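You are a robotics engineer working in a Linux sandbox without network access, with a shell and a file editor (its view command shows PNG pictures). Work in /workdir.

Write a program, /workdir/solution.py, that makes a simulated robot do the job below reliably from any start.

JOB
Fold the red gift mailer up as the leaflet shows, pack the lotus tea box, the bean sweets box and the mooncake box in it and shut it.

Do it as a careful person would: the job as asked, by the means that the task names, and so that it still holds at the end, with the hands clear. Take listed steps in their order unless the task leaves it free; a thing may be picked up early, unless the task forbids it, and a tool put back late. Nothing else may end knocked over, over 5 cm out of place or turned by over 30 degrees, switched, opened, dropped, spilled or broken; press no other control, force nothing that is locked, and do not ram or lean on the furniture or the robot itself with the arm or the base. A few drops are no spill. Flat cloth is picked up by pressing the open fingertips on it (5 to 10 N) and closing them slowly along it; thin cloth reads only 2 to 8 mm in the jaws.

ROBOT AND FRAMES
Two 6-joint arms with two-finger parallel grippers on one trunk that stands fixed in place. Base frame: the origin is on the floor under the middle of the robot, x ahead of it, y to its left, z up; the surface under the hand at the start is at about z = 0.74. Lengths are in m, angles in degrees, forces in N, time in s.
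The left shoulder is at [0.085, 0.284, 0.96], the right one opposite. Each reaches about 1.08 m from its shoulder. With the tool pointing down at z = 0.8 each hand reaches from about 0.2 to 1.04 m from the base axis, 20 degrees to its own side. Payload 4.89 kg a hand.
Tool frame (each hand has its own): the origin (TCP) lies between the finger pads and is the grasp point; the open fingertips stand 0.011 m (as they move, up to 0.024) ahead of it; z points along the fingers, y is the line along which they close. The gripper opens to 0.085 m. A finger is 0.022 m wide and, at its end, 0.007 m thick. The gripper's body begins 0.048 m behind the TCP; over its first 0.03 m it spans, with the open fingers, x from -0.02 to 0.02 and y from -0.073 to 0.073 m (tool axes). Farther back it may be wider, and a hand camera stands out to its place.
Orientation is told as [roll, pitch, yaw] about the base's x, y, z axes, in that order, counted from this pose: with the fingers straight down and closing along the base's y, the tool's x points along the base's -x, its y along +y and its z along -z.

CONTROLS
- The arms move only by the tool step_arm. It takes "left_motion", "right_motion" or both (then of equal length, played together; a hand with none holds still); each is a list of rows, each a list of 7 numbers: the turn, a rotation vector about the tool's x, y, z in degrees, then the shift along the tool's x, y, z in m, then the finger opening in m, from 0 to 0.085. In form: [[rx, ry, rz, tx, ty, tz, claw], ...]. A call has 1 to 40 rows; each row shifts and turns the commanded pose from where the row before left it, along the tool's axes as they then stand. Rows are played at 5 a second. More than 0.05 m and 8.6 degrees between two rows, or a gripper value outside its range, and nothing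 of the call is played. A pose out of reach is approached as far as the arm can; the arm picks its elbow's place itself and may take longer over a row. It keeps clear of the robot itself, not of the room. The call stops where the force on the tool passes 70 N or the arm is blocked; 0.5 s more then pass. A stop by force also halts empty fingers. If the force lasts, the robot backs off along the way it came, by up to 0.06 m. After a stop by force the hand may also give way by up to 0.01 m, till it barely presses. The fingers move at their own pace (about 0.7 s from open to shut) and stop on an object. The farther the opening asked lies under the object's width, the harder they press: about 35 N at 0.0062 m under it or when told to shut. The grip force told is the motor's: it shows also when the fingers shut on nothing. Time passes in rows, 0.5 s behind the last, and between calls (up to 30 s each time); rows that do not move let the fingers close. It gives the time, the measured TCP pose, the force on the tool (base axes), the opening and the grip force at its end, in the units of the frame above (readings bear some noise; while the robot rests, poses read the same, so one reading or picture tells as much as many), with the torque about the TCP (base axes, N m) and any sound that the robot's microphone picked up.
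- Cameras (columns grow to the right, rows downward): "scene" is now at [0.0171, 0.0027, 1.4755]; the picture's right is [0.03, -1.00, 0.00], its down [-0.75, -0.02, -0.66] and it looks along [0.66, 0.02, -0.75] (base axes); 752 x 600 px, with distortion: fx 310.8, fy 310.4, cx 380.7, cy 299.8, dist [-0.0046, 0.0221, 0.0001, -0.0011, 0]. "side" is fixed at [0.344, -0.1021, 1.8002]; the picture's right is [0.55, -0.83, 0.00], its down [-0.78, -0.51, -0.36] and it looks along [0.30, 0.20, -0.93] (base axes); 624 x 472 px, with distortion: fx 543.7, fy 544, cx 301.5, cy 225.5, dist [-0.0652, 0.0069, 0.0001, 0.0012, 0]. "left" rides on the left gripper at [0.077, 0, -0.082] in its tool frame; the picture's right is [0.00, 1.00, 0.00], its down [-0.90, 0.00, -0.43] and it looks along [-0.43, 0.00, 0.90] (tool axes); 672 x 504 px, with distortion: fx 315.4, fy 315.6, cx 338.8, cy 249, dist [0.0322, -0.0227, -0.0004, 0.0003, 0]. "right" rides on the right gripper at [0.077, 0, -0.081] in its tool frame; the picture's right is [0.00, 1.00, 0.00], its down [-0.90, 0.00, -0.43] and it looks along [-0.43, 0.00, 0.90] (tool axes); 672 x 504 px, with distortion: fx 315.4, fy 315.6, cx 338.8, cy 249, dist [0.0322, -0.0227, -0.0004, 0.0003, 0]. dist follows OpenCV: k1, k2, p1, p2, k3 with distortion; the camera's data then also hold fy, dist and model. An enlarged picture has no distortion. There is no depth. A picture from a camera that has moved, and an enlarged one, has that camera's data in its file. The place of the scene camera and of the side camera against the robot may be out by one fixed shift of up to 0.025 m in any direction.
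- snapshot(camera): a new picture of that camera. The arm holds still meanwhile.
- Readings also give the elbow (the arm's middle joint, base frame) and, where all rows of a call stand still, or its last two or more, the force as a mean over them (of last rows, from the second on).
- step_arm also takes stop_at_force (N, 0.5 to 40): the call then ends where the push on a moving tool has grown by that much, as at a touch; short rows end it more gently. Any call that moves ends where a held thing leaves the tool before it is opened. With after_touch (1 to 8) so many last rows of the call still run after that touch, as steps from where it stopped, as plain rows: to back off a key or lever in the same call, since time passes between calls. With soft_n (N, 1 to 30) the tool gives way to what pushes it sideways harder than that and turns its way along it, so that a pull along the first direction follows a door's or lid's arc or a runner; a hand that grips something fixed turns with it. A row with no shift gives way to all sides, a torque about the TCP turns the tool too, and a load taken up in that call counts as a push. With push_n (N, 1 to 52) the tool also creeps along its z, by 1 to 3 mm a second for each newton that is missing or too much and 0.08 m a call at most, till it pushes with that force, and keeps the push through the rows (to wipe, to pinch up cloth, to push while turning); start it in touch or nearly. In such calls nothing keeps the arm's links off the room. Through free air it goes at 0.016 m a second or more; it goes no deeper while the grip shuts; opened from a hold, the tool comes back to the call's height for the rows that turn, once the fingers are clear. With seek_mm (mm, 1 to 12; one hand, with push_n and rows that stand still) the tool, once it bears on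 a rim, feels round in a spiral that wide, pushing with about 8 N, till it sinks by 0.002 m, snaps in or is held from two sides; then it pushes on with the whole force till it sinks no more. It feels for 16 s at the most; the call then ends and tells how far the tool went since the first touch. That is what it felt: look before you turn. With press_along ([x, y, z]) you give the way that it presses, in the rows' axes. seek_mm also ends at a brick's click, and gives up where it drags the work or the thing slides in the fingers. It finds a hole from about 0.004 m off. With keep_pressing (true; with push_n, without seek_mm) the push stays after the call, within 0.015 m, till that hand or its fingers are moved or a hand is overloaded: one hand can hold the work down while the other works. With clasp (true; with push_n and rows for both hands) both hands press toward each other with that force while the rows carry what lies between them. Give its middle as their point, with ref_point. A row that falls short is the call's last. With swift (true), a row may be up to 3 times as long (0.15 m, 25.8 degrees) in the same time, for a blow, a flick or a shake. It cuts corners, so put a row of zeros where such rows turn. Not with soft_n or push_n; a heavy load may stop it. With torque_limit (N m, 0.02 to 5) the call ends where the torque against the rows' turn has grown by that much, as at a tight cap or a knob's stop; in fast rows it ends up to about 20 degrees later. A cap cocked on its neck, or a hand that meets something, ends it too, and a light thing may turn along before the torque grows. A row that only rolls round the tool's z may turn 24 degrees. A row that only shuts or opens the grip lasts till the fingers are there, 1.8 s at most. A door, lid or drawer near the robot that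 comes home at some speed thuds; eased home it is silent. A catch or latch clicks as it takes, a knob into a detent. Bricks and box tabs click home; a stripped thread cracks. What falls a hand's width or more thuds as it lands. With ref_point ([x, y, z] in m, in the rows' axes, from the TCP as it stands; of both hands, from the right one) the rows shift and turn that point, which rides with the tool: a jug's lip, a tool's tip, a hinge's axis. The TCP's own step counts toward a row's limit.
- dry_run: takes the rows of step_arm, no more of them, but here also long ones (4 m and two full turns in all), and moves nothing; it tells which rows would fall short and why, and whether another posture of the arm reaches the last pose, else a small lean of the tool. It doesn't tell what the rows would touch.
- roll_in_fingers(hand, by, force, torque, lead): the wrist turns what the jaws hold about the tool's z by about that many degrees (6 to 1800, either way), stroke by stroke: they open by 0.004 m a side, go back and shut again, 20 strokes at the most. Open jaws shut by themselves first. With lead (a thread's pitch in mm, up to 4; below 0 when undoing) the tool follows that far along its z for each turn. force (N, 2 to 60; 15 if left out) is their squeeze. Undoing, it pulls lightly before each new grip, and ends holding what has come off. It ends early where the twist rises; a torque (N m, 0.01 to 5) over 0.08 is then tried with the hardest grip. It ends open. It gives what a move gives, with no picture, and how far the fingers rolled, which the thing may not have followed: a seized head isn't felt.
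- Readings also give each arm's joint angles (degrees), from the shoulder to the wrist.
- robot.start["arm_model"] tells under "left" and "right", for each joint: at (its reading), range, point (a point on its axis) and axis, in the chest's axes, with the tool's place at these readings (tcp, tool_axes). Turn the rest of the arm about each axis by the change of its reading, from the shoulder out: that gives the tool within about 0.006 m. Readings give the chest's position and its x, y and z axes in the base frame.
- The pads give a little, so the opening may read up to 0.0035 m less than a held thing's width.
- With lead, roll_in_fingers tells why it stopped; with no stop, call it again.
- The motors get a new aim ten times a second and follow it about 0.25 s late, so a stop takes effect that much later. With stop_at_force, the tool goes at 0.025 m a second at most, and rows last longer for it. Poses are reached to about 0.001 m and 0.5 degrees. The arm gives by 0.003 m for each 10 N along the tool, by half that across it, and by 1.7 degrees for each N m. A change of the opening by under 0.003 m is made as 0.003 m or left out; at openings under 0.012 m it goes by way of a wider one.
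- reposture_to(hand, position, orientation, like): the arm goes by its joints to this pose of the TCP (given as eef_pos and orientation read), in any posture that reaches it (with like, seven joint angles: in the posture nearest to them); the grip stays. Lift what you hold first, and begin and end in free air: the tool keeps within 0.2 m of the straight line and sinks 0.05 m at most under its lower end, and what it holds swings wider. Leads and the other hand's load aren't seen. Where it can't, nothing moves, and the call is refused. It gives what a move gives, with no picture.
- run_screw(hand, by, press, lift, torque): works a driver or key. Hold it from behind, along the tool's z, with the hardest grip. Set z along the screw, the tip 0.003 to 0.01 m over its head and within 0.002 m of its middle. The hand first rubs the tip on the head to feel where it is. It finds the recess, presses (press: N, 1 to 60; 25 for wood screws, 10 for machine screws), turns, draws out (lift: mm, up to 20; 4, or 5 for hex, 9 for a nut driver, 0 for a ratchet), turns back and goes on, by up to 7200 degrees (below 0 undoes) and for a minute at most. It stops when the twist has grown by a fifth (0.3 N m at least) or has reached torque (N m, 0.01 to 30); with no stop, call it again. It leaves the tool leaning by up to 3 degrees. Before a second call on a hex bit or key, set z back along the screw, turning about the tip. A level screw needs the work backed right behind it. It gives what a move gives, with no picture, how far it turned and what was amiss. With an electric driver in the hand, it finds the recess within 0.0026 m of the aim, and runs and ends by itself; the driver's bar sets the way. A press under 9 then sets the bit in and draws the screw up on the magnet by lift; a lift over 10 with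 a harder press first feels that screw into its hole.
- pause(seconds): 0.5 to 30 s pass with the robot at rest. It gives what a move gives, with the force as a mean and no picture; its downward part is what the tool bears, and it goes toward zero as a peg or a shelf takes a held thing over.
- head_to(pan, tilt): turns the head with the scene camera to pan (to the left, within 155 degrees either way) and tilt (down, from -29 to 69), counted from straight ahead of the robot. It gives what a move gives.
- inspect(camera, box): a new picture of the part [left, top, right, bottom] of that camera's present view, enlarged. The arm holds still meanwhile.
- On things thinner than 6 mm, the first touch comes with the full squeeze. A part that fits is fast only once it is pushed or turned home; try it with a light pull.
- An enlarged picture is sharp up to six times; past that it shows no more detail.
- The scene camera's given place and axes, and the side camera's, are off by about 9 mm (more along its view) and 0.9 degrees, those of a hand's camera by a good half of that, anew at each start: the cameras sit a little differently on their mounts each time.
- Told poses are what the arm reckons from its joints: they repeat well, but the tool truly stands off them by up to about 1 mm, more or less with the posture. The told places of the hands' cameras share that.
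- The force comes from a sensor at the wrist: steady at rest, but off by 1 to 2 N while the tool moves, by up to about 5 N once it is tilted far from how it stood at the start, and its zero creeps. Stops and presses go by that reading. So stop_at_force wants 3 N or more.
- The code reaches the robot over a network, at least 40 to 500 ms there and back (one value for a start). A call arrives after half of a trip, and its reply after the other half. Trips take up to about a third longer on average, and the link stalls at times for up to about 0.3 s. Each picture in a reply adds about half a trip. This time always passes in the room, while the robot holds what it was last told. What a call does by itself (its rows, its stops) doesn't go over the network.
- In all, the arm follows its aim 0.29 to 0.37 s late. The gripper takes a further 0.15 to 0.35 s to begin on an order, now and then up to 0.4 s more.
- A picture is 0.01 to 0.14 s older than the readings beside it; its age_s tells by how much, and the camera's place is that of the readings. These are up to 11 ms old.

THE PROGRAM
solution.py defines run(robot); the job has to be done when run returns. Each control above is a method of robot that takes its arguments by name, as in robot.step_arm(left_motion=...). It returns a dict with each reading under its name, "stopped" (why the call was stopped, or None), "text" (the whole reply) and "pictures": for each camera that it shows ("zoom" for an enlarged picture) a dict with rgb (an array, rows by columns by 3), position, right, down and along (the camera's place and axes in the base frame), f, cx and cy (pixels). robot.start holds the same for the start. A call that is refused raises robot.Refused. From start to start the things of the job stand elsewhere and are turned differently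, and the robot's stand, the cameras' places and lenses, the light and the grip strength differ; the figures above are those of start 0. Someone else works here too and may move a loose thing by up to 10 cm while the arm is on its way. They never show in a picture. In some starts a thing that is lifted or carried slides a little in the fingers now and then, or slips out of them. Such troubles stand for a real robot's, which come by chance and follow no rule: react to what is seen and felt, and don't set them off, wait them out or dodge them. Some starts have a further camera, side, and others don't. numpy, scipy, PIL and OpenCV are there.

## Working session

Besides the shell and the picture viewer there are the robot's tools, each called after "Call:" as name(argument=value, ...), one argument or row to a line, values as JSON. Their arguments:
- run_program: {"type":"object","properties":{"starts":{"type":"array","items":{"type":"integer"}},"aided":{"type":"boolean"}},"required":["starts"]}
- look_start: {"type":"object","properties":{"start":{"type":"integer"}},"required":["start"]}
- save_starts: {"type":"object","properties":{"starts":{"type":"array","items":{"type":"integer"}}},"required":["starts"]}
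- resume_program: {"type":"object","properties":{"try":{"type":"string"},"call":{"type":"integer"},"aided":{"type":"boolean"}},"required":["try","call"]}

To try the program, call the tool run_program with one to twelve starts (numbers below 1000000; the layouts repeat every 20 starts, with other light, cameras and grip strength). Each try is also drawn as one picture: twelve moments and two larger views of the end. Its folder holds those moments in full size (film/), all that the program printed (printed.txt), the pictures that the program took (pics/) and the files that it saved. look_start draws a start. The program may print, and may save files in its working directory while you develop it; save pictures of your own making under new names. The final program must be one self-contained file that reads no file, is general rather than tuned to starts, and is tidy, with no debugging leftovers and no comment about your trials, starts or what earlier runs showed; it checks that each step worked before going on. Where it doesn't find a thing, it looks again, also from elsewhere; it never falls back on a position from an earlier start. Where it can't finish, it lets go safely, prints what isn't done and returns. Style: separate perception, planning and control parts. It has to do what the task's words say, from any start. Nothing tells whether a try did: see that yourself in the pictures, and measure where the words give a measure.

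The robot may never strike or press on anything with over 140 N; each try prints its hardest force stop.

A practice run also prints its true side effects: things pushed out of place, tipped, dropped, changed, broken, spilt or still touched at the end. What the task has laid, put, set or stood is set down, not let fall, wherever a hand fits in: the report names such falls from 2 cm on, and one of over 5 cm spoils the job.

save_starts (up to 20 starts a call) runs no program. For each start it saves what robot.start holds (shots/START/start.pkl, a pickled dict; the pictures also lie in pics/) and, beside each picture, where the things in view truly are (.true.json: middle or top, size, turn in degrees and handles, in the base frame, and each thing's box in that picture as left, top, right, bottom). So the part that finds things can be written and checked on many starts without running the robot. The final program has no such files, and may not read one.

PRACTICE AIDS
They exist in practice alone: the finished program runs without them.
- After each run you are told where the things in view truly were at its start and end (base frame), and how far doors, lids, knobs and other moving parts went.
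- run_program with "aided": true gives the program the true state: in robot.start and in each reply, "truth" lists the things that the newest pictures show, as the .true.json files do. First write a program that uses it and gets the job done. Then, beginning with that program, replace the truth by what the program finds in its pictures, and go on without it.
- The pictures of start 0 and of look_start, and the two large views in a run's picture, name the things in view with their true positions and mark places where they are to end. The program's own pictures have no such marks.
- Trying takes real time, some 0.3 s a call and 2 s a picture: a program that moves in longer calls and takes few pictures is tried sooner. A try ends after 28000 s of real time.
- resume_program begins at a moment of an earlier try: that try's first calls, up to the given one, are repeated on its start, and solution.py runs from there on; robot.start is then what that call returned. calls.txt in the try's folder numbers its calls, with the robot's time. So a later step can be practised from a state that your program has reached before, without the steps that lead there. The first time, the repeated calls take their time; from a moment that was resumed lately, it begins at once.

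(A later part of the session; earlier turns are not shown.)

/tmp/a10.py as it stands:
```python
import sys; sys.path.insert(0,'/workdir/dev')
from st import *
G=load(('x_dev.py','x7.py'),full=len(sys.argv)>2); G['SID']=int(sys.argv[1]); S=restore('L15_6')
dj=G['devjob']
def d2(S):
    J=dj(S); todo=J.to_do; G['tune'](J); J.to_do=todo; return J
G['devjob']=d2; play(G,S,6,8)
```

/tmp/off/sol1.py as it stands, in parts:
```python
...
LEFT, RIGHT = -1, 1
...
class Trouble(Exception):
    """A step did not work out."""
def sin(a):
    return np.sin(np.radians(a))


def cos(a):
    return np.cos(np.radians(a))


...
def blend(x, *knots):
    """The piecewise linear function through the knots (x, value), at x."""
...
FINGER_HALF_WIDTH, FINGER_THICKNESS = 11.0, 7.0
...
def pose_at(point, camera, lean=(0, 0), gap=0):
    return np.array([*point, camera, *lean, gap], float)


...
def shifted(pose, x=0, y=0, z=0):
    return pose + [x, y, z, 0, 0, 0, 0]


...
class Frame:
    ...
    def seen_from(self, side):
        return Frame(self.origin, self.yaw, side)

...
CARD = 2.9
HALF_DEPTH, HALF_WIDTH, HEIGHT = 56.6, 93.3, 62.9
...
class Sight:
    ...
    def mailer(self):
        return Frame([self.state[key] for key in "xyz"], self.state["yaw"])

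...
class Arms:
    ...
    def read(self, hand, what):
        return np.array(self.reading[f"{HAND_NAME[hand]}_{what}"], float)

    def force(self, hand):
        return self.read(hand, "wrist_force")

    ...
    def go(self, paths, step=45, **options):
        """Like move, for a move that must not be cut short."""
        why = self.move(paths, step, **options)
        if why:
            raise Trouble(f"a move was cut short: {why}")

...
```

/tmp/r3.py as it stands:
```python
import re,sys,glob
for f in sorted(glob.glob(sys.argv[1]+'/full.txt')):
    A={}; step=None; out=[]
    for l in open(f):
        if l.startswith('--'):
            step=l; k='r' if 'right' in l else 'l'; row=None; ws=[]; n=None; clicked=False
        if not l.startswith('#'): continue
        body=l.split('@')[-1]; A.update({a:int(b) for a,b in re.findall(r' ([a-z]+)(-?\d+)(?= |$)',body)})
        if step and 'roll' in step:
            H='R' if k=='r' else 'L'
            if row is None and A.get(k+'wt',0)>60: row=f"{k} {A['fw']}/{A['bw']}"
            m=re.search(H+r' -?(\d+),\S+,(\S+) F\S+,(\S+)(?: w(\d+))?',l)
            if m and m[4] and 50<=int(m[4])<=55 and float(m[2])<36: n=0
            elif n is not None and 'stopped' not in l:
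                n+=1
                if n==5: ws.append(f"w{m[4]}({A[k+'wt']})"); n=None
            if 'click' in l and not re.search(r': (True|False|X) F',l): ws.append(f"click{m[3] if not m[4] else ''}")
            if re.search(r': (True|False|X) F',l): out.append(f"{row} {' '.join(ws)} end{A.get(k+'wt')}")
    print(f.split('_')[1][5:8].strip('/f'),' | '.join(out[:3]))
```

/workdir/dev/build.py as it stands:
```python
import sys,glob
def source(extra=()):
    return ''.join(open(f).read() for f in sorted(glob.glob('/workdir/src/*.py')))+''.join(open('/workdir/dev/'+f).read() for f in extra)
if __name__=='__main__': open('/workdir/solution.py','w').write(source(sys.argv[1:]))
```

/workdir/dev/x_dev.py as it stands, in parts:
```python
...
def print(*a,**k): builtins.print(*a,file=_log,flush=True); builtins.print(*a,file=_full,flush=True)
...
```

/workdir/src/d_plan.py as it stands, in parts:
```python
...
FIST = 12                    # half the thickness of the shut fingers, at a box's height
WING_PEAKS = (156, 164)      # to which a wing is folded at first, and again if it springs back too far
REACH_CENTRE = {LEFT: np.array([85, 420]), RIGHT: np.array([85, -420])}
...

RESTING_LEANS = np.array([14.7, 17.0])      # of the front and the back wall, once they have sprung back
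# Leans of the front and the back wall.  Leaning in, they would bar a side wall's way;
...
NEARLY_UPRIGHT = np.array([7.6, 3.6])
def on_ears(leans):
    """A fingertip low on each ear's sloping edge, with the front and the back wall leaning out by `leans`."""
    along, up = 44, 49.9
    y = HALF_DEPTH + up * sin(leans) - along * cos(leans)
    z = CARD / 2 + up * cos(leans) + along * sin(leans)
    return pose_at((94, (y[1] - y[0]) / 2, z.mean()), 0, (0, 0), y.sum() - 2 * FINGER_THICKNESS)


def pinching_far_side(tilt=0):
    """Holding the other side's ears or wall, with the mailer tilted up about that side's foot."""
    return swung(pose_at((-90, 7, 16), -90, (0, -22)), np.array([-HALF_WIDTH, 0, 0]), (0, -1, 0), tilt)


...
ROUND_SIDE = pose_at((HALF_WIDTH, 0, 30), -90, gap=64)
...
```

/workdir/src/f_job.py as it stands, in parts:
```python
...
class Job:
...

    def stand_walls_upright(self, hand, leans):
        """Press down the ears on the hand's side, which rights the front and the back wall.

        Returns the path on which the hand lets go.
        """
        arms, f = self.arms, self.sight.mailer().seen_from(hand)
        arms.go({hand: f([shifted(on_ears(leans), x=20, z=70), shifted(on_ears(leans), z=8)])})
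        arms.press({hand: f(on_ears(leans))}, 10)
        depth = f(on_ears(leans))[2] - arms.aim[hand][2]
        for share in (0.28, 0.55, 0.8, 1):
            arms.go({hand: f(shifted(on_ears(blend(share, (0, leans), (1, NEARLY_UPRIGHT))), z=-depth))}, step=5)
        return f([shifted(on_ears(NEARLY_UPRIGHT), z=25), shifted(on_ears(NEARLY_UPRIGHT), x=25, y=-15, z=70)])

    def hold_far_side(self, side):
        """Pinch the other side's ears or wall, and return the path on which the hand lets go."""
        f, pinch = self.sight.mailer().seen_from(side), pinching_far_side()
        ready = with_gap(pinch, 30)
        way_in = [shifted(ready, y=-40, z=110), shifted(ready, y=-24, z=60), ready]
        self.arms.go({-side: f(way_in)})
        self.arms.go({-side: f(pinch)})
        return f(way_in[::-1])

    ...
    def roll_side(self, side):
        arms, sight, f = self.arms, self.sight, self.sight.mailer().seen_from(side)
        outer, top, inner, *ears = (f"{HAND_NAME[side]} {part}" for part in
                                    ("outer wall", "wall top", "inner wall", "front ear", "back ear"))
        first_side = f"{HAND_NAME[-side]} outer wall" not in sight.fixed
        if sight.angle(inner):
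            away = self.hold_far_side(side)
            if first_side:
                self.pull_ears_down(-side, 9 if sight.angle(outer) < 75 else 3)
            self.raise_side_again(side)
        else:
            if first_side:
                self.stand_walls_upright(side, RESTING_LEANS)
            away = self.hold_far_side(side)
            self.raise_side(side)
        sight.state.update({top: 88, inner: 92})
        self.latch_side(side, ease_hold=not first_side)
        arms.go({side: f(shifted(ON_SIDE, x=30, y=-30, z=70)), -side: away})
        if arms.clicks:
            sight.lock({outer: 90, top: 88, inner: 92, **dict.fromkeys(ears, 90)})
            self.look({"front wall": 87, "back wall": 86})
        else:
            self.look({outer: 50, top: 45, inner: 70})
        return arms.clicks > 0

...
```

```bash
cd /workdir; python3 - <<'E'
p='src/f_job.py'; s=open(p).read()
a=s.index('    def stand_walls_upright'); b=s.index('    def hold_far_side')
s=s[:a]+'''    def stand_walls_upright(self, hand):
        """Press down the ears on the hand's side, which rights the front and the back wall."""
        arms, f = self.arms, self.sight.mailer().seen_from(hand)
        arms.go({hand: f([shifted(on_ears(0), x=20, z=70), shifted(on_ears(0), z=8)])})
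        free = arms.force(hand)[2]
        for share in (0, 0.28, 0.55, 0.8, 1):
            arms.go({hand: f(shifted(on_ears(share), z=-EAR_STROKE))}, step=4)
        if arms.force(hand)[2] - free < 1.5:
            raise Trouble("the fingers miss the ears")

'''+s[b:]
s=s.replace("self.stand_walls_upright(side, RESTING_LEANS)","self.stand_walls_upright(side)")
open(p,'w').write(s)
p='src/d_plan.py'; s=open(p).read()
a=s.index('RESTING_LEANS = '); b=s.index('def pinching_far_side')
s=s[:a]+'''def on_ears(share):
    """A fingertip low on each ear's sloping edge, as the front and the back wall are righted by a share of 0 to 1.

    Leaning in, these walls would bar a side wall's way; leaning out, they would lift it with their ears.
    """
    along, up = 44, 49.9
    leans = blend(share, (0, (14.7, 17.0)), (1, NEARLY_UPRIGHT))
    y = HALF_DEPTH + up * sin(leans) - along * cos(leans)
    z = CARD / 2 + up * cos(leans) + along * sin(leans)
    return pose_at((94, (y[1] - y[0]) / 2, z.mean()), 0, (0, 0), y.sum() - 2 * FINGER_THICKNESS)


'''+s[b:]
s=s.replace('''WING_PEAKS =''','''NEARLY_UPRIGHT = (7.6, 3.6)  # leans of the front and the back wall for which the fingers on their ears aim
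EAR_STROKE = 6.6             # how much lower these fingers are sent, as the arm and the card give
WING_PEAKS =''')
open(p,'w').write(s)
E
cat > dev/x7.py <<'E'
def tune(J):
    global NEARLY_UPRIGHT
    mode={75:1,76:2,77:2,79:3,80:4,1:1,2:2,3:3,4:4}.get(SID,0); print('  calib mode',mode)
    real=J.stand_walls_upright; n=[0]; keep=NEARLY_UPRIGHT
    def stand(hand):
        global NEARLY_UPRIGHT
        n[0]+=1
        if n[0]==1 and mode in(1,2): NEARLY_UPRIGHT=[(11.5,8.5),(2.5,3.)][mode-1]
        r=real(hand); NEARLY_UPRIGHT=keep; return r
    J.stand_walls_upright=stand
    latch=J.latch_side; m=[0]
    def spoilt(side,ease_hold):
        if (mode,side) not in((3,LEFT),(4,RIGHT)) or m[0]: return latch(side,ease_hold)
        m[0]=1; f=J.sight.mailer().seen_from(side)
        J.arms.go({side:f([ROUND_SIDE,shifted(ROUND_SIDE,z=65)])},step=25)
    J.latch_side=spoilt
    if len(J.to_do)==15: J.to_do=J.to_do[:8]
E
for i in 0 4; do (timeout 500 python3 /tmp/a10.py $i > /tmp/o$i.txt 2>&1 &) ; done; sleep 45; for i in 0 4; do echo == $i; cut -c1-150 /tmp/o$i.txt; done; python3 dev/build.py x_dev.py x7.py
```

```text
== 0
  calib mode 0
#49 t73 right wall ove: True F41 @589,-1,-90 fw85 bw85 rfe90 rbe90 row90 rwt90 riw90  NEAR rdrv/lid:3 rdrv/rlw:2 rcpl/lid:4 rcpl/rlw:1 TOUCH rcpl/rlw:
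#92 t134 left wall over: True F36 @577,1,-96 lfe90 lbe90 low90 lwt90 liw90  sound: click
== 4
  calib mode 4
#23 t42 right wall ove: False F18 @589,-1,-90 row49 rwt47 riw16  NEAR rdrv/lid:3 rdrv/rlw:2 rcpl/lid:4 rcpl/rlw:1 TOUCH rcpl/rlw:0.9 rdrv/lid:2 rdrv/r
#62 t96 right wall ove: True F43 @589,-0,-90 fw85 bw85 rfe90 rbe90 row90 rwt90 riw90  sound: click
#106 t158 left wall over: True F46 @588,1,-92 lfe90 lbe90 low90 lwt90 liw90  TOUCH lfol/liw:5.9 sound: click
```

Call:
run_program(
  starts=[75,76,77,79,80],
  aided=true,
)

```text
start 75: the program ran to its end; ended at 462 s after 234 calls; force stops 0; side effects: none; picture: runs/030_start75/film.png
truly, at the start (base frame, m): red gift mailer middle [0.702, -0.042, 0.741], turned 100.0 degrees; lotus tea box middle [0.464, -0.282, 0.75], turned -117.0 degrees; red gift mailer inside top [0.698, -0.042, 0.743], turned 100.0 degrees; bean sweets box middle [0.724, 0.348, 0.749], turned -156.0 degrees; mooncake box middle [0.445, 0.34, 0.751], turned 159.0 degrees; red gift mailer left lid wing middle [0.549, -0.177, 0.741], turned to 0.0 degrees (shut 90.0, open 0.0); red gift mailer left back ear middle [0.637, -0.17, 0.741], turned to 0.0 degrees (shut 90.0, open 0.0); red gift mailer left wall top middle [0.73, -0.199, 0.741], turned to 0.0 degrees (shut 90.0, open 0.0); red gift mailer left inner wall middle [0.736, -0.233, 0.741], turned to 0.0 degrees (shut 90.0, open 0.0); red gift mailer left outer wall middle [0.724, -0.165, 0.741], turned to -0.0 degrees (shut 90.0, open 0.0); red gift mailer lid middle [0.53, -0.073, 0.741], turned to -0.0 degrees (shut 90.0, open 0.0); red gift mailer back wall middle [0.615, -0.058, 0.741], turned to -0.0 degrees (shut 90.0, open 0.0); red gift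 mailer tuck flap middle [0.449, -0.088, 0.741], turned to -0.0 degrees (shut 90.0, open 0.0); red gift mailer left front ear middle [0.808, -0.139, 0.741], turned to -0.0 degrees (shut 90.0, open 0.0); red gift mailer right inner wall middle [0.667, 0.149, 0.741], turned to 0.0 degrees (shut 90.0, open 0.0); red gift mailer right lid wing middle [0.511, 0.03, 0.741], turned to 0.0 degrees (shut 90.0, open 0.0)
truly, at the end (base frame, m): red gift mailer middle [0.59, -0.003, 0.741], turned -90.0 degrees; lotus tea box middle [0.481, -0.38, 0.75], turned -90.0 degrees; red gift mailer inside top [0.594, -0.003, 0.743], turned -90.0 degrees; bean sweets box middle [0.724, 0.348, 0.749], turned -156.0 degrees; mooncake box middle [0.445, 0.34, 0.751], turned 159.0 degrees; red gift mailer left lid wing middle [0.648, 0.102, 0.86], turned to 0.1 degrees (shut 90.0, open 0.0); red gift mailer right lid wing middle [0.649, -0.108, 0.86], turned to 0.1 degrees (shut 90.0, open 0.0); red gift mailer right wall top middle [0.591, -0.094, 0.805], turned to 81.2 degrees (shut 90.0, open 0.0); red gift mailer left wall top middle [0.59, 0.087, 0.805], turned to 82.1 degrees (shut 90.0, open 0.0); red gift mailer right front ear middle [0.559, -0.094, 0.772], turned to 89.5 degrees (shut 90.0, open 0.0); red gift mailer left front ear middle [0.558, 0.087, 0.772], turned to 89.5 degrees (shut 90.0, open 0.0); red gift mailer right outer wall middle [0.591, -0.097, 0.773], turned to 89.6 degrees (shut 90.0, open 0.0); red gift mailer left outer wall middle [0.59, 0.09, 0.773], turned to 89.6 degrees (shut 90.0, open 0.0); red gift mailer right inner wall middle [0.591, -0.09, 0.775], turned to 98.1 degrees (shut 90.0, open 0.0); red gift mailer left inner wall middle [0.59, 0.083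, 0.774], turned to 97.2 degrees (shut 90.0, open 0.0); red gift mailer right back ear middle [0.623, -0.093, 0.772], turned to 89.5 degrees (shut 90.0, open 0.0)
truly, parts that move: red gift mailer left lid wing turns from 90 (shut) to 0 (open) degrees: 0 at the start, 0 to 0.1 on the way, 0.1 at the end; red gift mailer left back ear turns from 90 (shut) to 0 (open) degrees: 0 at the start, -2.8 to 143.5 on the way, 89.5 at the end; red gift mailer left wall top turns from 90 (shut) to 0 (open) degrees: 0 at the start, 0 to 99.3 on the way, 82.1 at the end; red gift mailer left inner wall turns from 90 (shut) to 0 (open) degrees: 0 at the start, 0 to 108.7 on the way, 97.2 at the end; red gift mailer left outer wall turns from 90 (shut) to 0 (open) degrees: -0 at the start, -0.1 to 90.4 on the way, 89.6 at the end; red gift mailer lid turns from 90 (shut) to 0 (open) degrees: -0 at the start, -0 to 12.8 on the way, 0.3 at the end; red gift mailer back wall turns from 90 (shut) to 0 (open) degrees: -0 at the start, -0 to 87.7 on the way, 87.7 at the end; red gift mailer tuck flap turns from 90 (shut) to 0 (open) degrees: -0 at the start, -0 to 1.8 on the way, 1.5 at the end

start 76: the program ran to its end; ended at 438 s after 228 calls; force stops 0; side effects: none; picture: runs/030_start76/film.png
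truly, at the start (base frame, m): red gift mailer middle [0.59, 0.0, 0.741], turned -51.0 degrees; lotus tea box middle [0.588, -0.321, 0.75], turned 54.0 degrees; red gift mailer inside top [0.593, 0.002, 0.743], turned -51.0 degrees; bean sweets box middle [0.598, 0.266, 0.749], turned -168.0 degrees; mooncake box middle [0.47, 0.311, 0.751], turned -141.0 degrees; red gift mailer right front ear middle [0.595, -0.144, 0.741], turned to -0.0 degrees (shut 90.0, open 0.0); red gift mailer left lid wing middle [0.66, 0.191, 0.741], turned to 0.0 degrees (shut 90.0, open 0.0); red gift mailer right wall top middle [0.69, -0.125, 0.741], turned to 0.0 degrees (shut 90.0, open 0.0); red gift mailer right outer wall middle [0.668, -0.098, 0.741], turned to -0.0 degrees (shut 90.0, open 0.0); red gift mailer right inner wall middle [0.712, -0.151, 0.741], turned to 0.0 degrees (shut 90.0, open 0.0); red gift mailer front wall middle [0.522, -0.055, 0.741], turned to 0.0 degrees (shut 90.0, open 0.0); red gift mailer tuck flap middle [0.79, 0.161, 0.741], turned to -0.0 degrees (shut 90.0, open 0.0); red gift mailer left back ear middle [0.585, 0.143, 0.741], turned to 0.0 degrees (shut 90.0, open 0.0); red gift mailer lid middle [0.726, 0.109, 0.741], turned to -0.0 degrees (shut 90.0, open 0.0); red gift mailer right back ear middle [0.729, -0.035, 0.741], turned to 0.0 degrees (shut 90.0, open 0.0); red gift mailer left front ear middle [0.45, 0.035, 0.741], turned to -0.0 degrees (shut 90.0, open 0.0)
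truly, at the end (base frame, m): red gift mailer middle [0.591, -0.002, 0.741], turned -91.0 degrees; lotus tea box middle [0.559, -0.401, 0.75], turned 90.0 degrees; red gift mailer inside top [0.595, -0.002, 0.743], turned -91.0 degrees; bean sweets box middle [0.602, 0.399, 0.749], turned -90.0 degrees; mooncake box middle [0.482, 0.439, 0.751], turned -90.0 degrees; red gift mailer right lid wing middle [0.649, -0.108, 0.86], turned to -0.3 degrees (shut 90.0, open 0.0); red gift mailer left lid wing middle [0.651, 0.103, 0.86], turned to 0.0 degrees (shut 90.0, open 0.0); red gift mailer right wall top middle [0.59, -0.092, 0.805], turned to 83.3 degrees (shut 90.0, open 0.0); red gift mailer left wall top middle [0.592, 0.088, 0.805], turned to 82.8 degrees (shut 90.0, open 0.0); red gift mailer right front ear middle [0.558, -0.092, 0.772], turned to 89.5 degrees (shut 90.0, open 0.0); red gift mailer left front ear middle [0.56, 0.088, 0.772], turned to 89.5 degrees (shut 90.0, open 0.0); red gift mailer right outer wall middle [0.59, -0.096, 0.773], turned to 89.6 degrees (shut 90.0, open 0.0); red gift mailer left outer wall middle [0.592, 0.091, 0.773], turned to 89.6 degrees (shut 90.0, open 0.0); red gift mailer right inner wall middle [0.59, -0.088, 0.774], turned to 96.0 degrees (shut 90.0, open 0.0); red gift mailer left inner wall middle [0.592, 0.084, 0.774], turned to 96.4 degrees (shut 90.0, open 0.0); red gift mailer right back ear middle [0.622, -0.092, 0.772], turned to 89.5 degrees (shut 90.0, open 0.0)
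truly, parts that move: red gift mailer right front ear turns from 90 (shut) to 0 (open) degrees: -0 at the start, -5.4 to 147.2 on the way, 89.5 at the end; red gift mailer left lid wing turns from 90 (shut) to 0 (open) degrees: 0 at the start, 0 to 0 on the way, 0 at the end; red gift mailer right wall top turns from 90 (shut) to 0 (open) degrees: 0 at the start, 0 to 99.2 on the way, 83.3 at the end; red gift mailer right outer wall turns from 90 (shut) to 0 (open) degrees: -0 at the start, -0 to 90.4 on the way, 89.6 at the end; red gift mailer right inner wall turns from 90 (shut) to 0 (open) degrees: 0 at the start, 0 to 108.3 on the way, 96 at the end; red gift mailer front wall turns from 90 (shut) to 0 (open) degrees: 0 at the start, -4.1 to 137.5 on the way, 89.3 at the end; red gift mailer tuck flap turns from 90 (shut) to 0 (open) degrees: -0 at the start, -0 to 1.8 on the way, 1.3 at the end; red gift mailer left back ear turns from 90 (shut) to 0 (open) degrees: 0 at the start, -3.2 to 142.6 on the way, 89.5 at the end

start 77: the program ran to its end; ended at 367 s after 197 calls; force stops 0; side effects: none; picture: runs/030_start77/film.png
truly, at the start (base frame, m): red gift mailer middle [0.665, 0.188, 0.741], turned -124.0 degrees; lotus tea box middle [0.826, -0.344, 0.75], turned -17.0 degrees; red gift mailer inside top [0.668, 0.186, 0.743], turned -124.0 degrees; bean sweets box middle [0.883, 0.422, 0.749], turned 4.0 degrees; mooncake box middle [0.906, 0.323, 0.751], turned 142.0 degrees; red gift mailer right lid wing middle [0.751, 0.003, 0.741], turned to 0.0 degrees (shut 90.0, open 0.0); red gift mailer left front ear middle [0.657, 0.332, 0.741], turned to -0.0 degrees (shut 90.0, open 0.0); red gift mailer front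 wall middle [0.592, 0.237, 0.741], turned to 0.0 degrees (shut 90.0, open 0.0); red gift mailer right back ear middle [0.672, 0.044, 0.741], turned to 0.0 degrees (shut 90.0, open 0.0); red gift mailer right inner wall middle [0.556, 0.027, 0.741], turned to 0.0 degrees (shut 90.0, open 0.0); red gift mailer right wall top middle [0.575, 0.056, 0.741], turned to 0.0 degrees (shut 90.0, open 0.0); red gift mailer right front ear middle [0.529, 0.141, 0.741], turned to -0.0 degrees (shut 90.0, open 0.0); red gift mailer left outer wall middle [0.735, 0.292, 0.741], turned to -0.0 degrees (shut 90.0, open 0.0); red gift mailer right outer wall middle [0.595, 0.085, 0.741], turned to -0.0 degrees (shut 90.0, open 0.0); red gift mailer left wall top middle [0.754, 0.321, 0.741], turned to 0.0 degrees (shut 90.0, open 0.0); red gift mailer tuck flap middle [0.878, 0.044, 0.741], turned to -0.0 degrees (shut 90.0, open 0.0)
truly, at the end (base frame, m): red gift mailer middle [0.611, 0.001, 0.741], turned -90.0 degrees; lotus tea box middle [0.752, -0.401, 0.75], turned -90.0 degrees; red gift mailer inside top [0.615, 0.001, 0.743], turned -90.0 degrees; bean sweets box middle [0.883, 0.422, 0.749], turned 4.0 degrees; mooncake box middle [0.906, 0.323, 0.751], turned 142.0 degrees; red gift mailer left lid wing middle [0.671, 0.107, 0.86], turned to 0.0 degrees (shut 90.0, open 0.0); red gift mailer right lid wing middle [0.671, -0.104, 0.86], turned to -0.5 degrees (shut 90.0, open 0.0); red gift mailer right wall top middle [0.611, -0.089, 0.805], turned to 82.1 degrees (shut 90.0, open 0.0); red gift mailer left wall top middle [0.611, 0.091, 0.805], turned to 82.2 degrees (shut 90.0, open 0.0); red gift mailer right front ear middle [0.58, -0.089, 0.772], turned to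 89.5 degrees (shut 90.0, open 0.0); red gift mailer left front ear middle [0.579, 0.091, 0.772], turned to 89.5 degrees (shut 90.0, open 0.0); red gift mailer right outer wall middle [0.611, -0.092, 0.773], turned to 89.6 degrees (shut 90.0, open 0.0); red gift mailer left outer wall middle [0.611, 0.095, 0.773], turned to 89.6 degrees (shut 90.0, open 0.0); red gift mailer right inner wall middle [0.611, -0.085, 0.774], turned to 97.2 degrees (shut 90.0, open 0.0); red gift mailer left inner wall middle [0.611, 0.088, 0.774], turned to 97.0 degrees (shut 90.0, open 0.0); red gift mailer right back ear middle [0.643, -0.089, 0.772], turned to 89.5 degrees (shut 90.0, open 0.0)
truly, parts that move: red gift mailer right lid wing turns from 90 (shut) to 0 (open) degrees: 0 at the start, -0.5 to 0 on the way, -0.5 at the end; red gift mailer left front ear turns from 90 (shut) to 0 (open) degrees: -0 at the start, -4.8 to 148.5 on the way, 89.5 at the end; red gift mailer front wall turns from 90 (shut) to 0 (open) degrees: 0 at the start, -4.1 to 137.2 on the way, 89.5 at the end; red gift mailer right back ear turns from 90 (shut) to 0 (open) degrees: 0 at the start, -1.2 to 140.7 on the way, 89.5 at the end; red gift mailer right inner wall turns from 90 (shut) to 0 (open) degrees: 0 at the start, 0 to 108 on the way, 97.2 at the end; red gift mailer right wall top turns from 90 (shut) to 0 (open) degrees: 0 at the start, 0 to 99.4 on the way, 82.1 at the end; red gift mailer right front ear turns from 90 (shut) to 0 (open) degrees: -0 at the start, -4.8 to 147.3 on the way, 89.5 at the end; red gift mailer left outer wall turns from 90 (shut) to 0 (open) degrees: -0 at the start, -0 to 90.4 on the way, 89.6 at the end

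start 79: the program ran to its end; ended at 470 s after 243 calls; force stops 0; side effects: none; picture: runs/030_start79/film.png
truly, at the start (base frame, m): red gift mailer middle [0.808, 0.047, 0.741], turned 73.0 degrees; lotus tea box middle [0.656, -0.356, 0.75], turned -36.0 degrees; red gift mailer inside top [0.804, 0.048, 0.743], turned 73.0 degrees; bean sweets box middle [0.692, 0.514, 0.749], turned -92.0 degrees; mooncake box middle [0.757, 0.387, 0.751], turned -66.0 degrees; red gift mailer right lid wing middle [0.672, 0.2, 0.741], turned to 0.0 degrees (shut 90.0, open 0.0); red gift mailer right back ear middle [0.759, 0.183, 0.741], turned to 0.0 degrees (shut 90.0, open 0.0); red gift mailer tuck flap middle [0.562, 0.124, 0.741], turned to -0.0 degrees (shut 90.0, open 0.0); red gift mailer left lid wing middle [0.609, -0.001, 0.741], turned to 0.0 degrees (shut 90.0, open 0.0); red gift mailer left back ear middle [0.691, -0.037, 0.741], turned to 0.0 degrees (shut 90.0, open 0.0); red gift mailer lid middle [0.641, 0.099, 0.741], turned to -0.0 degrees (shut 90.0, open 0.0); red gift mailer left inner wall middle [0.75, -0.138, 0.741], turned to 0.0 degrees (shut 90.0, open 0.0); red gift mailer left wall top middle [0.76, -0.105, 0.741], turned to 0.0 degrees (shut 90.0, open 0.0); red gift mailer right inner wall middle [0.866, 0.233, 0.741], turned to 0.0 degrees (shut 90.0, open 0.0); red gift mailer left outer wall middle [0.77, -0.072, 0.741], turned to -0.0 degrees (shut 90.0, open 0.0); red gift mailer right wall top middle [0.855, 0.2, 0.741], turned to 0.0 degrees (shut 90.0, open 0.0)
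truly, at the end (base frame, m): red gift mailer middle [0.584, 0.0, 0.741], turned -90.0 degrees; lotus tea box middle [0.599, -0.42, 0.75], turned -90.0 degrees; red gift mailer inside top [0.588, 0.0, 0.743], turned -90.0 degrees; bean sweets box middle [0.692, 0.514, 0.749], turned -92.0 degrees; mooncake box middle [0.757, 0.387, 0.751], turned -66.0 degrees; red gift mailer left lid wing middle [0.643, 0.105, 0.86], turned to 0.2 degrees (shut 90.0, open 0.0); red gift mailer right lid wing middle [0.643, -0.105, 0.86], turned to -0.3 degrees (shut 90.0, open 0.0); red gift mailer right wall top middle [0.584, -0.09, 0.805], turned to 82.0 degrees (shut 90.0, open 0.0); red gift mailer left wall top middle [0.584, 0.09, 0.805], turned to 80.8 degrees (shut 90.0, open 0.0); red gift mailer right front ear middle [0.552, -0.09, 0.772], turned to 89.5 degrees (shut 90.0, open 0.0); red gift mailer left front ear middle [0.552, 0.09, 0.772], turned to 89.5 degrees (shut 90.0, open 0.0); red gift mailer right outer wall middle [0.584, -0.094, 0.773], turned to 89.6 degrees (shut 90.0, open 0.0); red gift mailer left outer wall middle [0.584, 0.093, 0.773], turned to 89.6 degrees (shut 90.0, open 0.0); red gift mailer right inner wall middle [0.584, -0.086, 0.774], turned to 97.3 degrees (shut 90.0, open 0.0); red gift mailer left inner wall middle [0.584, 0.086, 0.775], turned to 98.5 degrees (shut 90.0, open 0.0); red gift mailer right back ear middle [0.616, -0.09, 0.772], turned to 89.5 degrees (shut 90.0, open 0.0)
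truly, parts that move: red gift mailer right lid wing turns from 90 (shut) to 0 (open) degrees: 0 at the start, -0.3 to 0.1 on the way, -0.3 at the end; red gift mailer right back ear turns from 90 (shut) to 0 (open) degrees: 0 at the start, -1.2 to 140.4 on the way, 89.5 at the end; red gift mailer tuck flap turns from 90 (shut) to 0 (open) degrees: -0 at the start, -0 to 1.8 on the way, 1.4 at the end; red gift mailer left lid wing turns from 90 (shut) to 0 (open) degrees: 0 at the start, 0 to 0.2 on the way, 0.2 at the end; red gift mailer left back ear turns from 90 (shut) to 0 (open) degrees: 0 at the start, -2.9 to 141.2 on the way, 89.5 at the end; red gift mailer lid turns from 90 (shut) to 0 (open) degrees: -0 at the start, -1.1 to 13 on the way, -1 at the end; red gift mailer left inner wall turns from 90 (shut) to 0 (open) degrees: 0 at the start, 0 to 107.6 on the way, 98.5 at the end; red gift mailer left wall top turns from 90 (shut) to 0 (open) degrees: 0 at the start, 0 to 98.4 on the way, 80.8 at the end

start 80: the program ran to its end; ended at 479 s after 240 calls; force stops 0; side effects: none; picture: runs/030_start80/film.png
truly, at the start (base frame, m): red gift mailer middle [0.658, -0.042, 0.741], turned -13.0 degrees; lotus tea box middle [0.617, -0.332, 0.75], turned 144.0 degrees; red gift mailer inside top [0.659, -0.038, 0.743], turned -13.0 degrees; bean sweets box middle [0.698, 0.323, 0.749], turned 160.0 degrees; mooncake box middle [0.701, 0.418, 0.751], turned -164.0 degrees; red gift mailer left lid wing middle [0.596, 0.152, 0.741], turned to 0.0 degrees (shut 90.0, open 0.0); red gift mailer left front ear middle [0.526, -0.1, 0.741], turned to -0.0 degrees (shut 90.0, open 0.0); red gift mailer tuck flap middle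 [0.718, 0.208, 0.741], turned to -0.0 degrees (shut 90.0, open 0.0); red gift mailer left back ear middle [0.566, 0.069, 0.741], turned to 0.0 degrees (shut 90.0, open 0.0); red gift mailer front wall middle [0.638, -0.128, 0.741], turned to 0.0 degrees (shut 90.0, open 0.0); red gift mailer lid middle [0.699, 0.127, 0.741], turned to -0.0 degrees (shut 90.0, open 0.0); red gift mailer left outer wall middle [0.536, -0.013, 0.741], turned to -0.0 degrees (shut 90.0, open 0.0); red gift mailer left wall top middle [0.503, -0.005, 0.741], turned to -0.0 degrees (shut 90.0, open 0.0); red gift mailer left inner wall middle [0.469, 0.003, 0.741], turned to -0.0 degrees (shut 90.0, open 0.0); red gift mailer back wall middle [0.679, 0.043, 0.741], turned to -0.0 degrees (shut 90.0, open 0.0); red gift mailer right front ear middle [0.75, -0.153, 0.741], turned to -0.0 degrees (shut 90.0, open 0.0)
truly, at the end (base frame, m): red gift mailer middle [0.585, 0.0, 0.741], turned -90.0 degrees; lotus tea box middle [0.662, -0.4, 0.75], turned 90.0 degrees; red gift mailer inside top [0.589, 0.0, 0.743], turned -90.0 degrees; bean sweets box middle [0.581, 0.38, 0.749], turned 90.0 degrees; mooncake box middle [0.701, 0.418, 0.751], turned -164.0 degrees; red gift mailer right lid wing middle [0.644, -0.105, 0.86], turned to -0.6 degrees (shut 90.0, open 0.0); red gift mailer left lid wing middle [0.644, 0.105, 0.86], turned to 0.1 degrees (shut 90.0, open 0.0); red gift mailer right wall top middle [0.585, -0.09, 0.805], turned to 85.0 degrees (shut 90.0, open 0.0); red gift mailer left wall top middle [0.585, 0.09, 0.805], turned to 82.8 degrees (shut 90.0, open 0.0); red gift mailer right front ear middle [0.553, -0.09, 0.772], turned to 89.5 degrees (shut 90.0, open 0.0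); red gift mailer left front ear middle [0.553, 0.09, 0.772], turned to 89.5 degrees (shut 90.0, open 0.0); red gift mailer right outer wall middle [0.585, -0.094, 0.773], turned to 89.6 degrees (shut 90.0, open 0.0); red gift mailer left outer wall middle [0.584, 0.094, 0.773], turned to 89.6 degrees (shut 90.0, open 0.0); red gift mailer right inner wall middle [0.585, -0.086, 0.774], turned to 94.3 degrees (shut 90.0, open 0.0); red gift mailer left inner wall middle [0.585, 0.086, 0.774], turned to 96.5 degrees (shut 90.0, open 0.0); red gift mailer right back ear middle [0.616, -0.09, 0.772], turned to 89.5 degrees (shut 90.0, open 0.0)
truly, parts that move: red gift mailer left lid wing turns from 90 (shut) to 0 (open) degrees: 0 at the start, 0 to 0.1 on the way, 0.1 at the end; red gift mailer left front ear turns from 90 (shut) to 0 (open) degrees: -0 at the start, -4.9 to 150.1 on the way, 89.5 at the end; red gift mailer tuck flap turns from 90 (shut) to 0 (open) degrees: -0 at the start, -0 to 1.8 on the way, 1.4 at the end; red gift mailer left back ear turns from 90 (shut) to 0 (open) degrees: 0 at the start, -3.2 to 142.4 on the way, 89.5 at the end; red gift mailer front wall turns from 90 (shut) to 0 (open) degrees: 0 at the start, -4 to 137.2 on the way, 87.8 at the end; red gift mailer lid turns from 90 (shut) to 0 (open) degrees: -0 at the start, -3.1 to 13.3 on the way, -1.1 at the end; red gift mailer left outer wall turns from 90 (shut) to 0 (open) degrees: -0 at the start, -0 to 90.4 on the way, 89.6 at the end; red gift mailer left wall top turns from 90 (shut) to 0 (open) degrees: -0 at the start, -0 to 99.2 on the way, 82.8 at the end
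```

```bash
cd /workdir; python3 /tmp/r3.py 'runs/030_*'; for d in runs/030_*; do echo "== $d $(tail -1 $d/log.txt)"; grep -v ": True\|calib\|^left to\|^end" $d/log.txt | cut -c1-125 | head -5; done; cp -r src /tmp/src_bak8
```

```text
75 r 84/84 w16(79) w12(71) click12 end81 | l 87/87 w16(81) w10(70) click11 end82
76 r 90/87 w17(85) w12(71) click10 end83 | l 89/88 w16(80) w12(71) click14 end83
77 r 90/88 w16(81) w10(73) click end81 | l 90/88 w15(77) w9(71) click13 end82
79 r 87/88 w14(76) w10(70) click end81 | l 88/88  end51 | l 88/88 w10(73) click end81
80 r 87/88  end52 | r 87/86 w16(80) w14(79) click end84 | l 87/86 w16(82) w10(70) click15 end83
== runs/030_start75 end 0.3 1.5
== runs/030_start76 end -1.4 1.3
== runs/030_start77 end -1.3 1.4
== runs/030_start79 end -1.0 1.4
  look True 0.73 [-1.3  0.1] -0.3 low52(50) lwt-2(51) liw70(14)
#212 t397 left wall over: False F5 @583,0,-90 lbe85 liw14 lwt51 low50 
== runs/030_start80 end -1.1 1.4
  box lotu [ 616. -336.  740.] 144 (45, 80, 20) err [-1.5 -4.1]
  look True 0.84 [-0.1  0.3] 0.2 row52(50) rwt0(52) riw68(15)
#157 t315 right wall ove: False F7 @582,0,-90 fw80 bw88 row50 rwt52 riw15 
```

View /workdir/runs/030_start80/film.png

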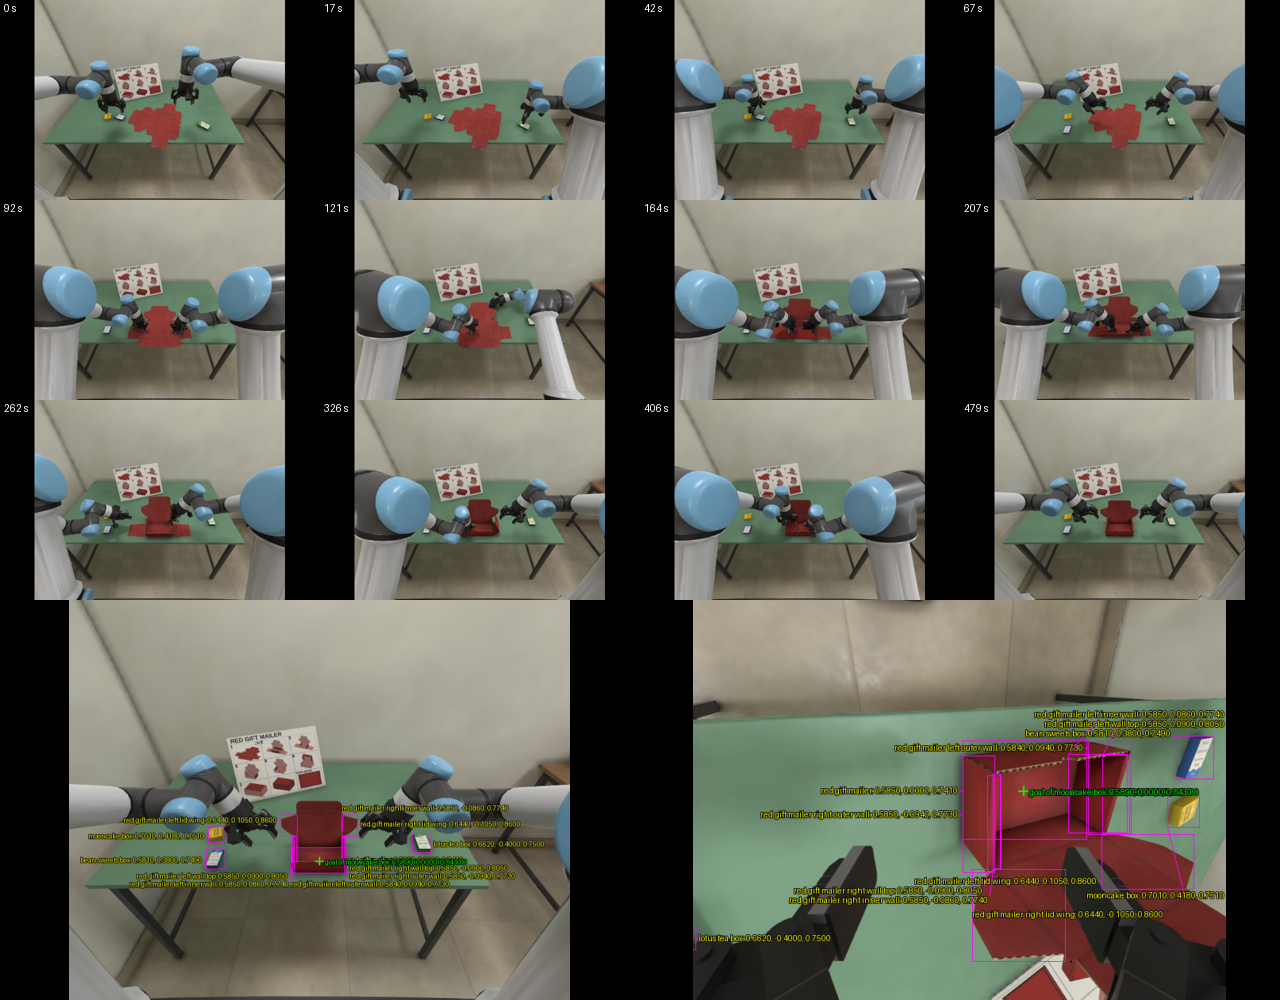

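```bash
cd /workdir; awk 'length>120 {print FILENAME": "FNR}' src/*.py; python3 dev/build.py; python3 -m pyflakes solution.py 2>&1 | head; python3 - <<'E'
import ast,re
s=open('/workdir/solution.py').read(); t=ast.parse(s)
names=[n.name for n in ast.walk(t) if isinstance(n,(ast.FunctionDef,ast.ClassDef))]+[x.id for n in t.body if isinstance(n,ast.Assign) for x in ast.walk(n.targets[0]) if isinstance(x,ast.Name)]
print([n for n in names if len(re.findall(r'\b'+n+r'\b',s))<2]); print(len(s.split('\n')))
E
ls runs/001* runs/002* | head -30; ls /workdir/pics | head
```

```text
python3.13: No module named pyflakes
['__call__']
1617
runs/002_start10:
blank.png
calls.txt
film.png
leaf.png
leaf00.png
leaf01.png
leaf02.png
leaf10.png
leaf11.png
leaf12.png
leaf20.png
leaf21.png
leaf22.png
printed.txt
solution.pyls: cannot access 'runs/001*': No such file or directory
```

View /workdir/runs/002_start10/leaf.png

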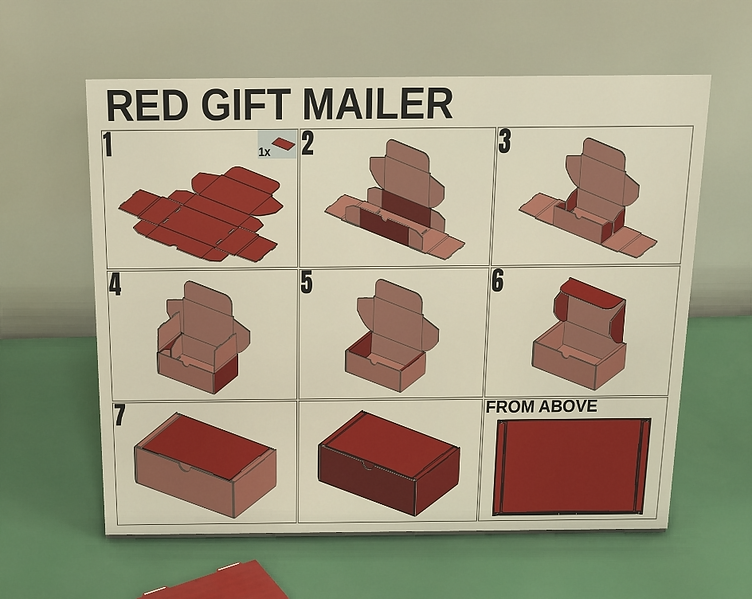

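Call:
run_program(
  starts=[100,101,102,103,104,105,106,107,108,109,110,111],
)

```text
start 100: the program ran to its end; ended at 776 s after 362 calls; force stops 0; side effects: none; picture: runs/031_start100/film.png
truly, at the start (base frame, m): red gift mailer middle [0.658, -0.042, 0.741], turned -13.0 degrees; lotus tea box middle [0.617, -0.332, 0.75], turned 144.0 degrees; red gift mailer inside top [0.659, -0.038, 0.743], turned -13.0 degrees; bean sweets box middle [0.698, 0.323, 0.749], turned 160.0 degrees; mooncake box middle [0.701, 0.418, 0.751], turned -164.0 degrees; red gift mailer front wall middle [0.638, -0.128, 0.741], turned to 0.0 degrees (shut 90.0, open 0.0); red gift mailer right front ear middle [0.75, -0.153, 0.741], turned to -0.0 degrees (shut 90.0, open 0.0); red gift mailer left front ear middle [0.526, -0.1, 0.741], turned to -0.0 degrees (shut 90.0, open 0.0); red gift mailer right outer wall middle [0.78, -0.071, 0.741], turned to -0.0 degrees (shut 90.0, open 0.0); red gift mailer tuck flap middle [0.718, 0.208, 0.741], turned to -0.0 degrees (shut 90.0, open 0.0); red gift mailer left outer wall middle [0.536, -0.013, 0.741], turned to -0.0 degrees (shut 90.0, open 0.0); red gift mailer right wall top middle [0.814, -0.079, 0.741], turned to 0.0 degrees (shut 90.0, open 0.0); red gift mailer left lid wing middle [0.596, 0.152, 0.741], turned to 0.0 degrees (shut 90.0, open 0.0); red gift mailer left wall top middle [0.503, -0.005, 0.741], turned to -0.0 degrees (shut 90.0, open 0.0); red gift mailer right inner wall middle [0.847, -0.087, 0.741], turned to 0.0 degrees (shut 90.0, open 0.0); red gift mailer lid middle [0.699, 0.127, 0.741], turned to -0.0 degrees (shut 90.0, open 0.0)
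truly, at the end (base frame, m): red gift mailer middle [0.583, 0.001, 0.741], turned -89.0 degrees; red gift mailer inside top [0.587, 0.001, 0.743], turned -89.0 degrees; bean sweets box middle [0.584, 0.052, 0.752], turned 92.0 degrees; mooncake box middle [0.585, 0.004, 0.754], turned -178.0 degrees; red gift mailer left wall top middle [0.582, 0.091, 0.805], turned to 82.2 degrees (shut 90.0, open 0.0); red gift mailer right wall top middle [0.585, -0.089, 0.805], turned to 83.6 degrees (shut 90.0, open 0.0); red gift mailer right front ear middle [0.553, -0.089, 0.772], turned to 89.5 degrees (shut 90.0, open 0.0); red gift mailer left front ear middle [0.55, 0.091, 0.772], turned to 89.5 degrees (shut 90.0, open 0.0); red gift mailer left outer wall middle [0.582, 0.095, 0.773], turned to 89.6 degrees (shut 90.0, open 0.0); red gift mailer right outer wall middle [0.585, -0.092, 0.773], turned to 89.6 degrees (shut 90.0, open 0.0); red gift mailer right lid wing middle [0.586, -0.081, 0.779], turned to 89.1 degrees (shut 90.0, open 0.0); red gift mailer left lid wing middle [0.583, 0.083, 0.779], turned to 90.7 degrees (shut 90.0, open 0.0); red gift mailer left inner wall middle [0.582, 0.088, 0.774], turned to 97.1 degrees (shut 90.0, open 0.0); red gift mailer right inner wall middle [0.585, -0.085, 0.774], turned to 95.7 degrees (shut 90.0, open 0.0); red gift mailer left back ear middle [0.613, 0.092, 0.771], turned to 89.5 degrees (shut 90.0, open 0.0); red gift mailer right back ear middle [0.616, -0.088, 0.771], turned to 89.5 degrees (shut 90.0, open 0.0)
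truly, parts that move: red gift mailer front wall turns from 90 (shut) to 0 (open) degrees: 0 at the start, -3.9 to 137.4 on the way, 89.4 at the end; red gift mailer right front ear turns from 90 (shut) to 0 (open) degrees: -0 at the start, -5.1 to 150 on the way, 89.5 at the end; red gift mailer left front ear turns from 90 (shut) to 0 (open) degrees: -0 at the start, -5.1 to 148.9 on the way, 89.5 at the end; red gift mailer right outer wall turns from 90 (shut) to 0 (open) degrees: -0 at the start, -0 to 90.4 on the way, 89.6 at the end; red gift mailer tuck flap turns from 90 (shut) to 0 (open) degrees: -0 at the start, -0 to 115 on the way, 88.1 at the end; red gift mailer left outer wall turns from 90 (shut) to 0 (open) degrees: -0 at the start, -0 to 90.4 on the way, 89.6 at the end; red gift mailer right wall top turns from 90 (shut) to 0 (open) degrees: 0 at the start, 0 to 99.2 on the way, 83.6 at the end; red gift mailer left lid wing turns from 90 (shut) to 0 (open) degrees: 0 at the start, 0 to 155.6 on the way, 90.7 at the end
The mailer is folded, packed and shut.

start 101: the program ran to its end; ended at 704 s after 365 calls; force stops 0; side effects: none; picture: runs/031_start101/film.png
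truly, at the start (base frame, m): red gift mailer middle [0.471, -0.034, 0.741], turned -67.0 degrees; lotus tea box middle [0.718, -0.232, 0.75], turned -153.0 degrees; red gift mailer inside top [0.474, -0.032, 0.743], turned -67.0 degrees; bean sweets box middle [0.497, 0.312, 0.749], turned 143.0 degrees; mooncake box middle [0.651, 0.267, 0.751], turned 137.0 degrees; red gift mailer right lid wing middle [0.673, -0.063, 0.741], turned to 0.0 degrees (shut 90.0, open 0.0); red gift mailer right back ear middle [0.595, -0.106, 0.741], turned to 0.0 degrees (shut 90.0, open 0.0); red gift mailer right inner wall middle [0.545, -0.213, 0.741], turned to 0.0 degrees (shut 90.0, open 0.0); red gift mailer right wall top middle [0.532, -0.181, 0.741], turned to 0.0 degrees (shut 90.0, open 0.0); red gift mailer right outer wall middle [0.519, -0.149, 0.741], turned to -0.0 degrees (shut 90.0, open 0.0); red gift mailer lid middle [0.632, 0.034, 0.741], turned to -0.0 degrees (shut 90.0, open 0.0); red gift mailer back wall middle [0.552, 0.0, 0.741], turned to -0.0 degrees (shut 90.0, open 0.0); red gift mailer tuck flap middle [0.708, 0.066, 0.741], turned to -0.0 degrees (shut 90.0, open 0.0); red gift mailer right front ear middle [0.435, -0.173, 0.741], turned to -0.0 degrees (shut 90.0, open 0.0); red gift mailer left lid wing middle [0.591, 0.131, 0.741], turned to 0.0 degrees (shut 90.0, open 0.0); red gift mailer left back ear middle [0.506, 0.106, 0.741], turned to 0.0 degrees (shut 90.0, open 0.0)
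truly, at the end (base frame, m): red gift mailer middle [0.592, 0.002, 0.741], turned -89.0 degrees; lotus tea box middle [0.596, -0.047, 0.753], turned -90.0 degrees; red gift mailer inside top [0.596, 0.002, 0.743], turned -89.0 degrees; bean sweets box middle [0.594, 0.054, 0.752], turned 92.0 degrees; mooncake box middle [0.593, 0.006, 0.754], turned -178.0 degrees; red gift mailer left wall top middle [0.591, 0.092, 0.805], turned to 82.0 degrees (shut 90.0, open 0.0); red gift mailer right wall top middle [0.593, -0.088, 0.805], turned to 82.1 degrees (shut 90.0, open 0.0); red gift mailer right front ear middle [0.561, -0.088, 0.772], turned to 89.5 degrees (shut 90.0, open 0.0); red gift mailer left front ear middle [0.559, 0.092, 0.772], turned to 89.5 degrees (shut 90.0, open 0.0); red gift mailer left outer wall middle [0.591, 0.096, 0.773], turned to 89.6 degrees (shut 90.0, open 0.0); red gift mailer right outer wall middle [0.593, -0.091, 0.773], turned to 89.6 degrees (shut 90.0, open 0.0); red gift mailer left lid wing middle [0.592, 0.084, 0.779], turned to 90.1 degrees (shut 90.0, open 0.0); red gift mailer right lid wing middle [0.594, -0.08, 0.779], turned to 90.1 degrees (shut 90.0, open 0.0); red gift mailer left inner wall middle [0.591, 0.089, 0.774], turned to 97.2 degrees (shut 90.0, open 0.0); red gift mailer right inner wall middle [0.593, -0.084, 0.774], turned to 97.2 degrees (shut 90.0, open 0.0); red gift mailer left back ear middle [0.622, 0.093, 0.771], turned to 89.5 degrees (shut 90.0, open 0.0)
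truly, parts that move: red gift mailer right lid wing turns from 90 (shut) to 0 (open) degrees: 0 at the start, -0.6 to 154.8 on the way, 90.1 at the end; red gift mailer right back ear turns from 90 (shut) to 0 (open) degrees: 0 at the start, -1.2 to 141.9 on the way, 89.5 at the end; red gift mailer right inner wall turns from 90 (shut) to 0 (open) degrees: 0 at the start, 0 to 108.1 on the way, 97.2 at the end; red gift mailer right wall top turns from 90 (shut) to 0 (open) degrees: 0 at the start, 0 to 99.4 on the way, 82.1 at the end; red gift mailer right outer wall turns from 90 (shut) to 0 (open) degrees: -0 at the start, -0 to 90.4 on the way, 89.6 at the end; red gift mailer lid turns from 90 (shut) to 0 (open) degrees: -0 at the start, -1.7 to 91.4 on the way, 91.4 at the end; red gift mailer back wall turns from 90 (shut) to 0 (open) degrees: -0 at the start, -0 to 91.2 on the way, 91 at the end; red gift mailer tuck flap turns from 90 (shut) to 0 (open) degrees: -0 at the start, -0 to 114.3 on the way, 88.2 at the end
The mailer is folded, packed and shut.

start 102: the program ran to its end; ended at 773 s after 407 calls; force stops 0; side effects: none; picture: runs/031_start102/film.png
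truly, at the start (base frame, m): red gift mailer middle [0.616, -0.013, 0.741], turned 84.0 degrees; lotus tea box middle [0.826, -0.177, 0.75], turned 124.0 degrees; red gift mailer inside top [0.612, -0.013, 0.743], turned 84.0 degrees; bean sweets box middle [0.734, 0.244, 0.749], turned -141.0 degrees; mooncake box middle [0.527, 0.277, 0.751], turned 87.0 degrees; red gift mailer left wall top middle [0.6, -0.172, 0.741], turned to 0.0 degrees (shut 90.0, open 0.0); red gift mailer left inner wall middle [0.597, -0.207, 0.741], turned to 0.0 degrees (shut 90.0, open 0.0); red gift mailer left outer wall middle [0.604, -0.138, 0.741], turned to -0.0 degrees (shut 90.0, open 0.0); red gift mailer left front ear middle [0.691, -0.136, 0.741], turned to -0.0 degrees (shut 90.0, open 0.0); red gift mailer left back ear middle [0.519, -0.119, 0.741], turned to 0.0 degrees (shut 90.0, open 0.0); red gift mailer right inner wall middle [0.636, 0.18, 0.741], turned to 0.0 degrees (shut 90.0, open 0.0); red gift mailer front wall middle [0.704, -0.022, 0.741], turned to 0.0 degrees (shut 90.0, open 0.0); red gift mailer right wall top middle [0.632, 0.146, 0.741], turned to 0.0 degrees (shut 90.0, open 0.0); red gift mailer back wall middle [0.529, -0.005, 0.741], turned to -0.0 degrees (shut 90.0, open 0.0); red gift mailer left lid wing middle [0.432, -0.101, 0.741], turned to 0.0 degrees (shut 90.0, open 0.0); red gift mailer right back ear middle [0.542, 0.11, 0.741], turned to 0.0 degrees (shut 90.0, open 0.0)
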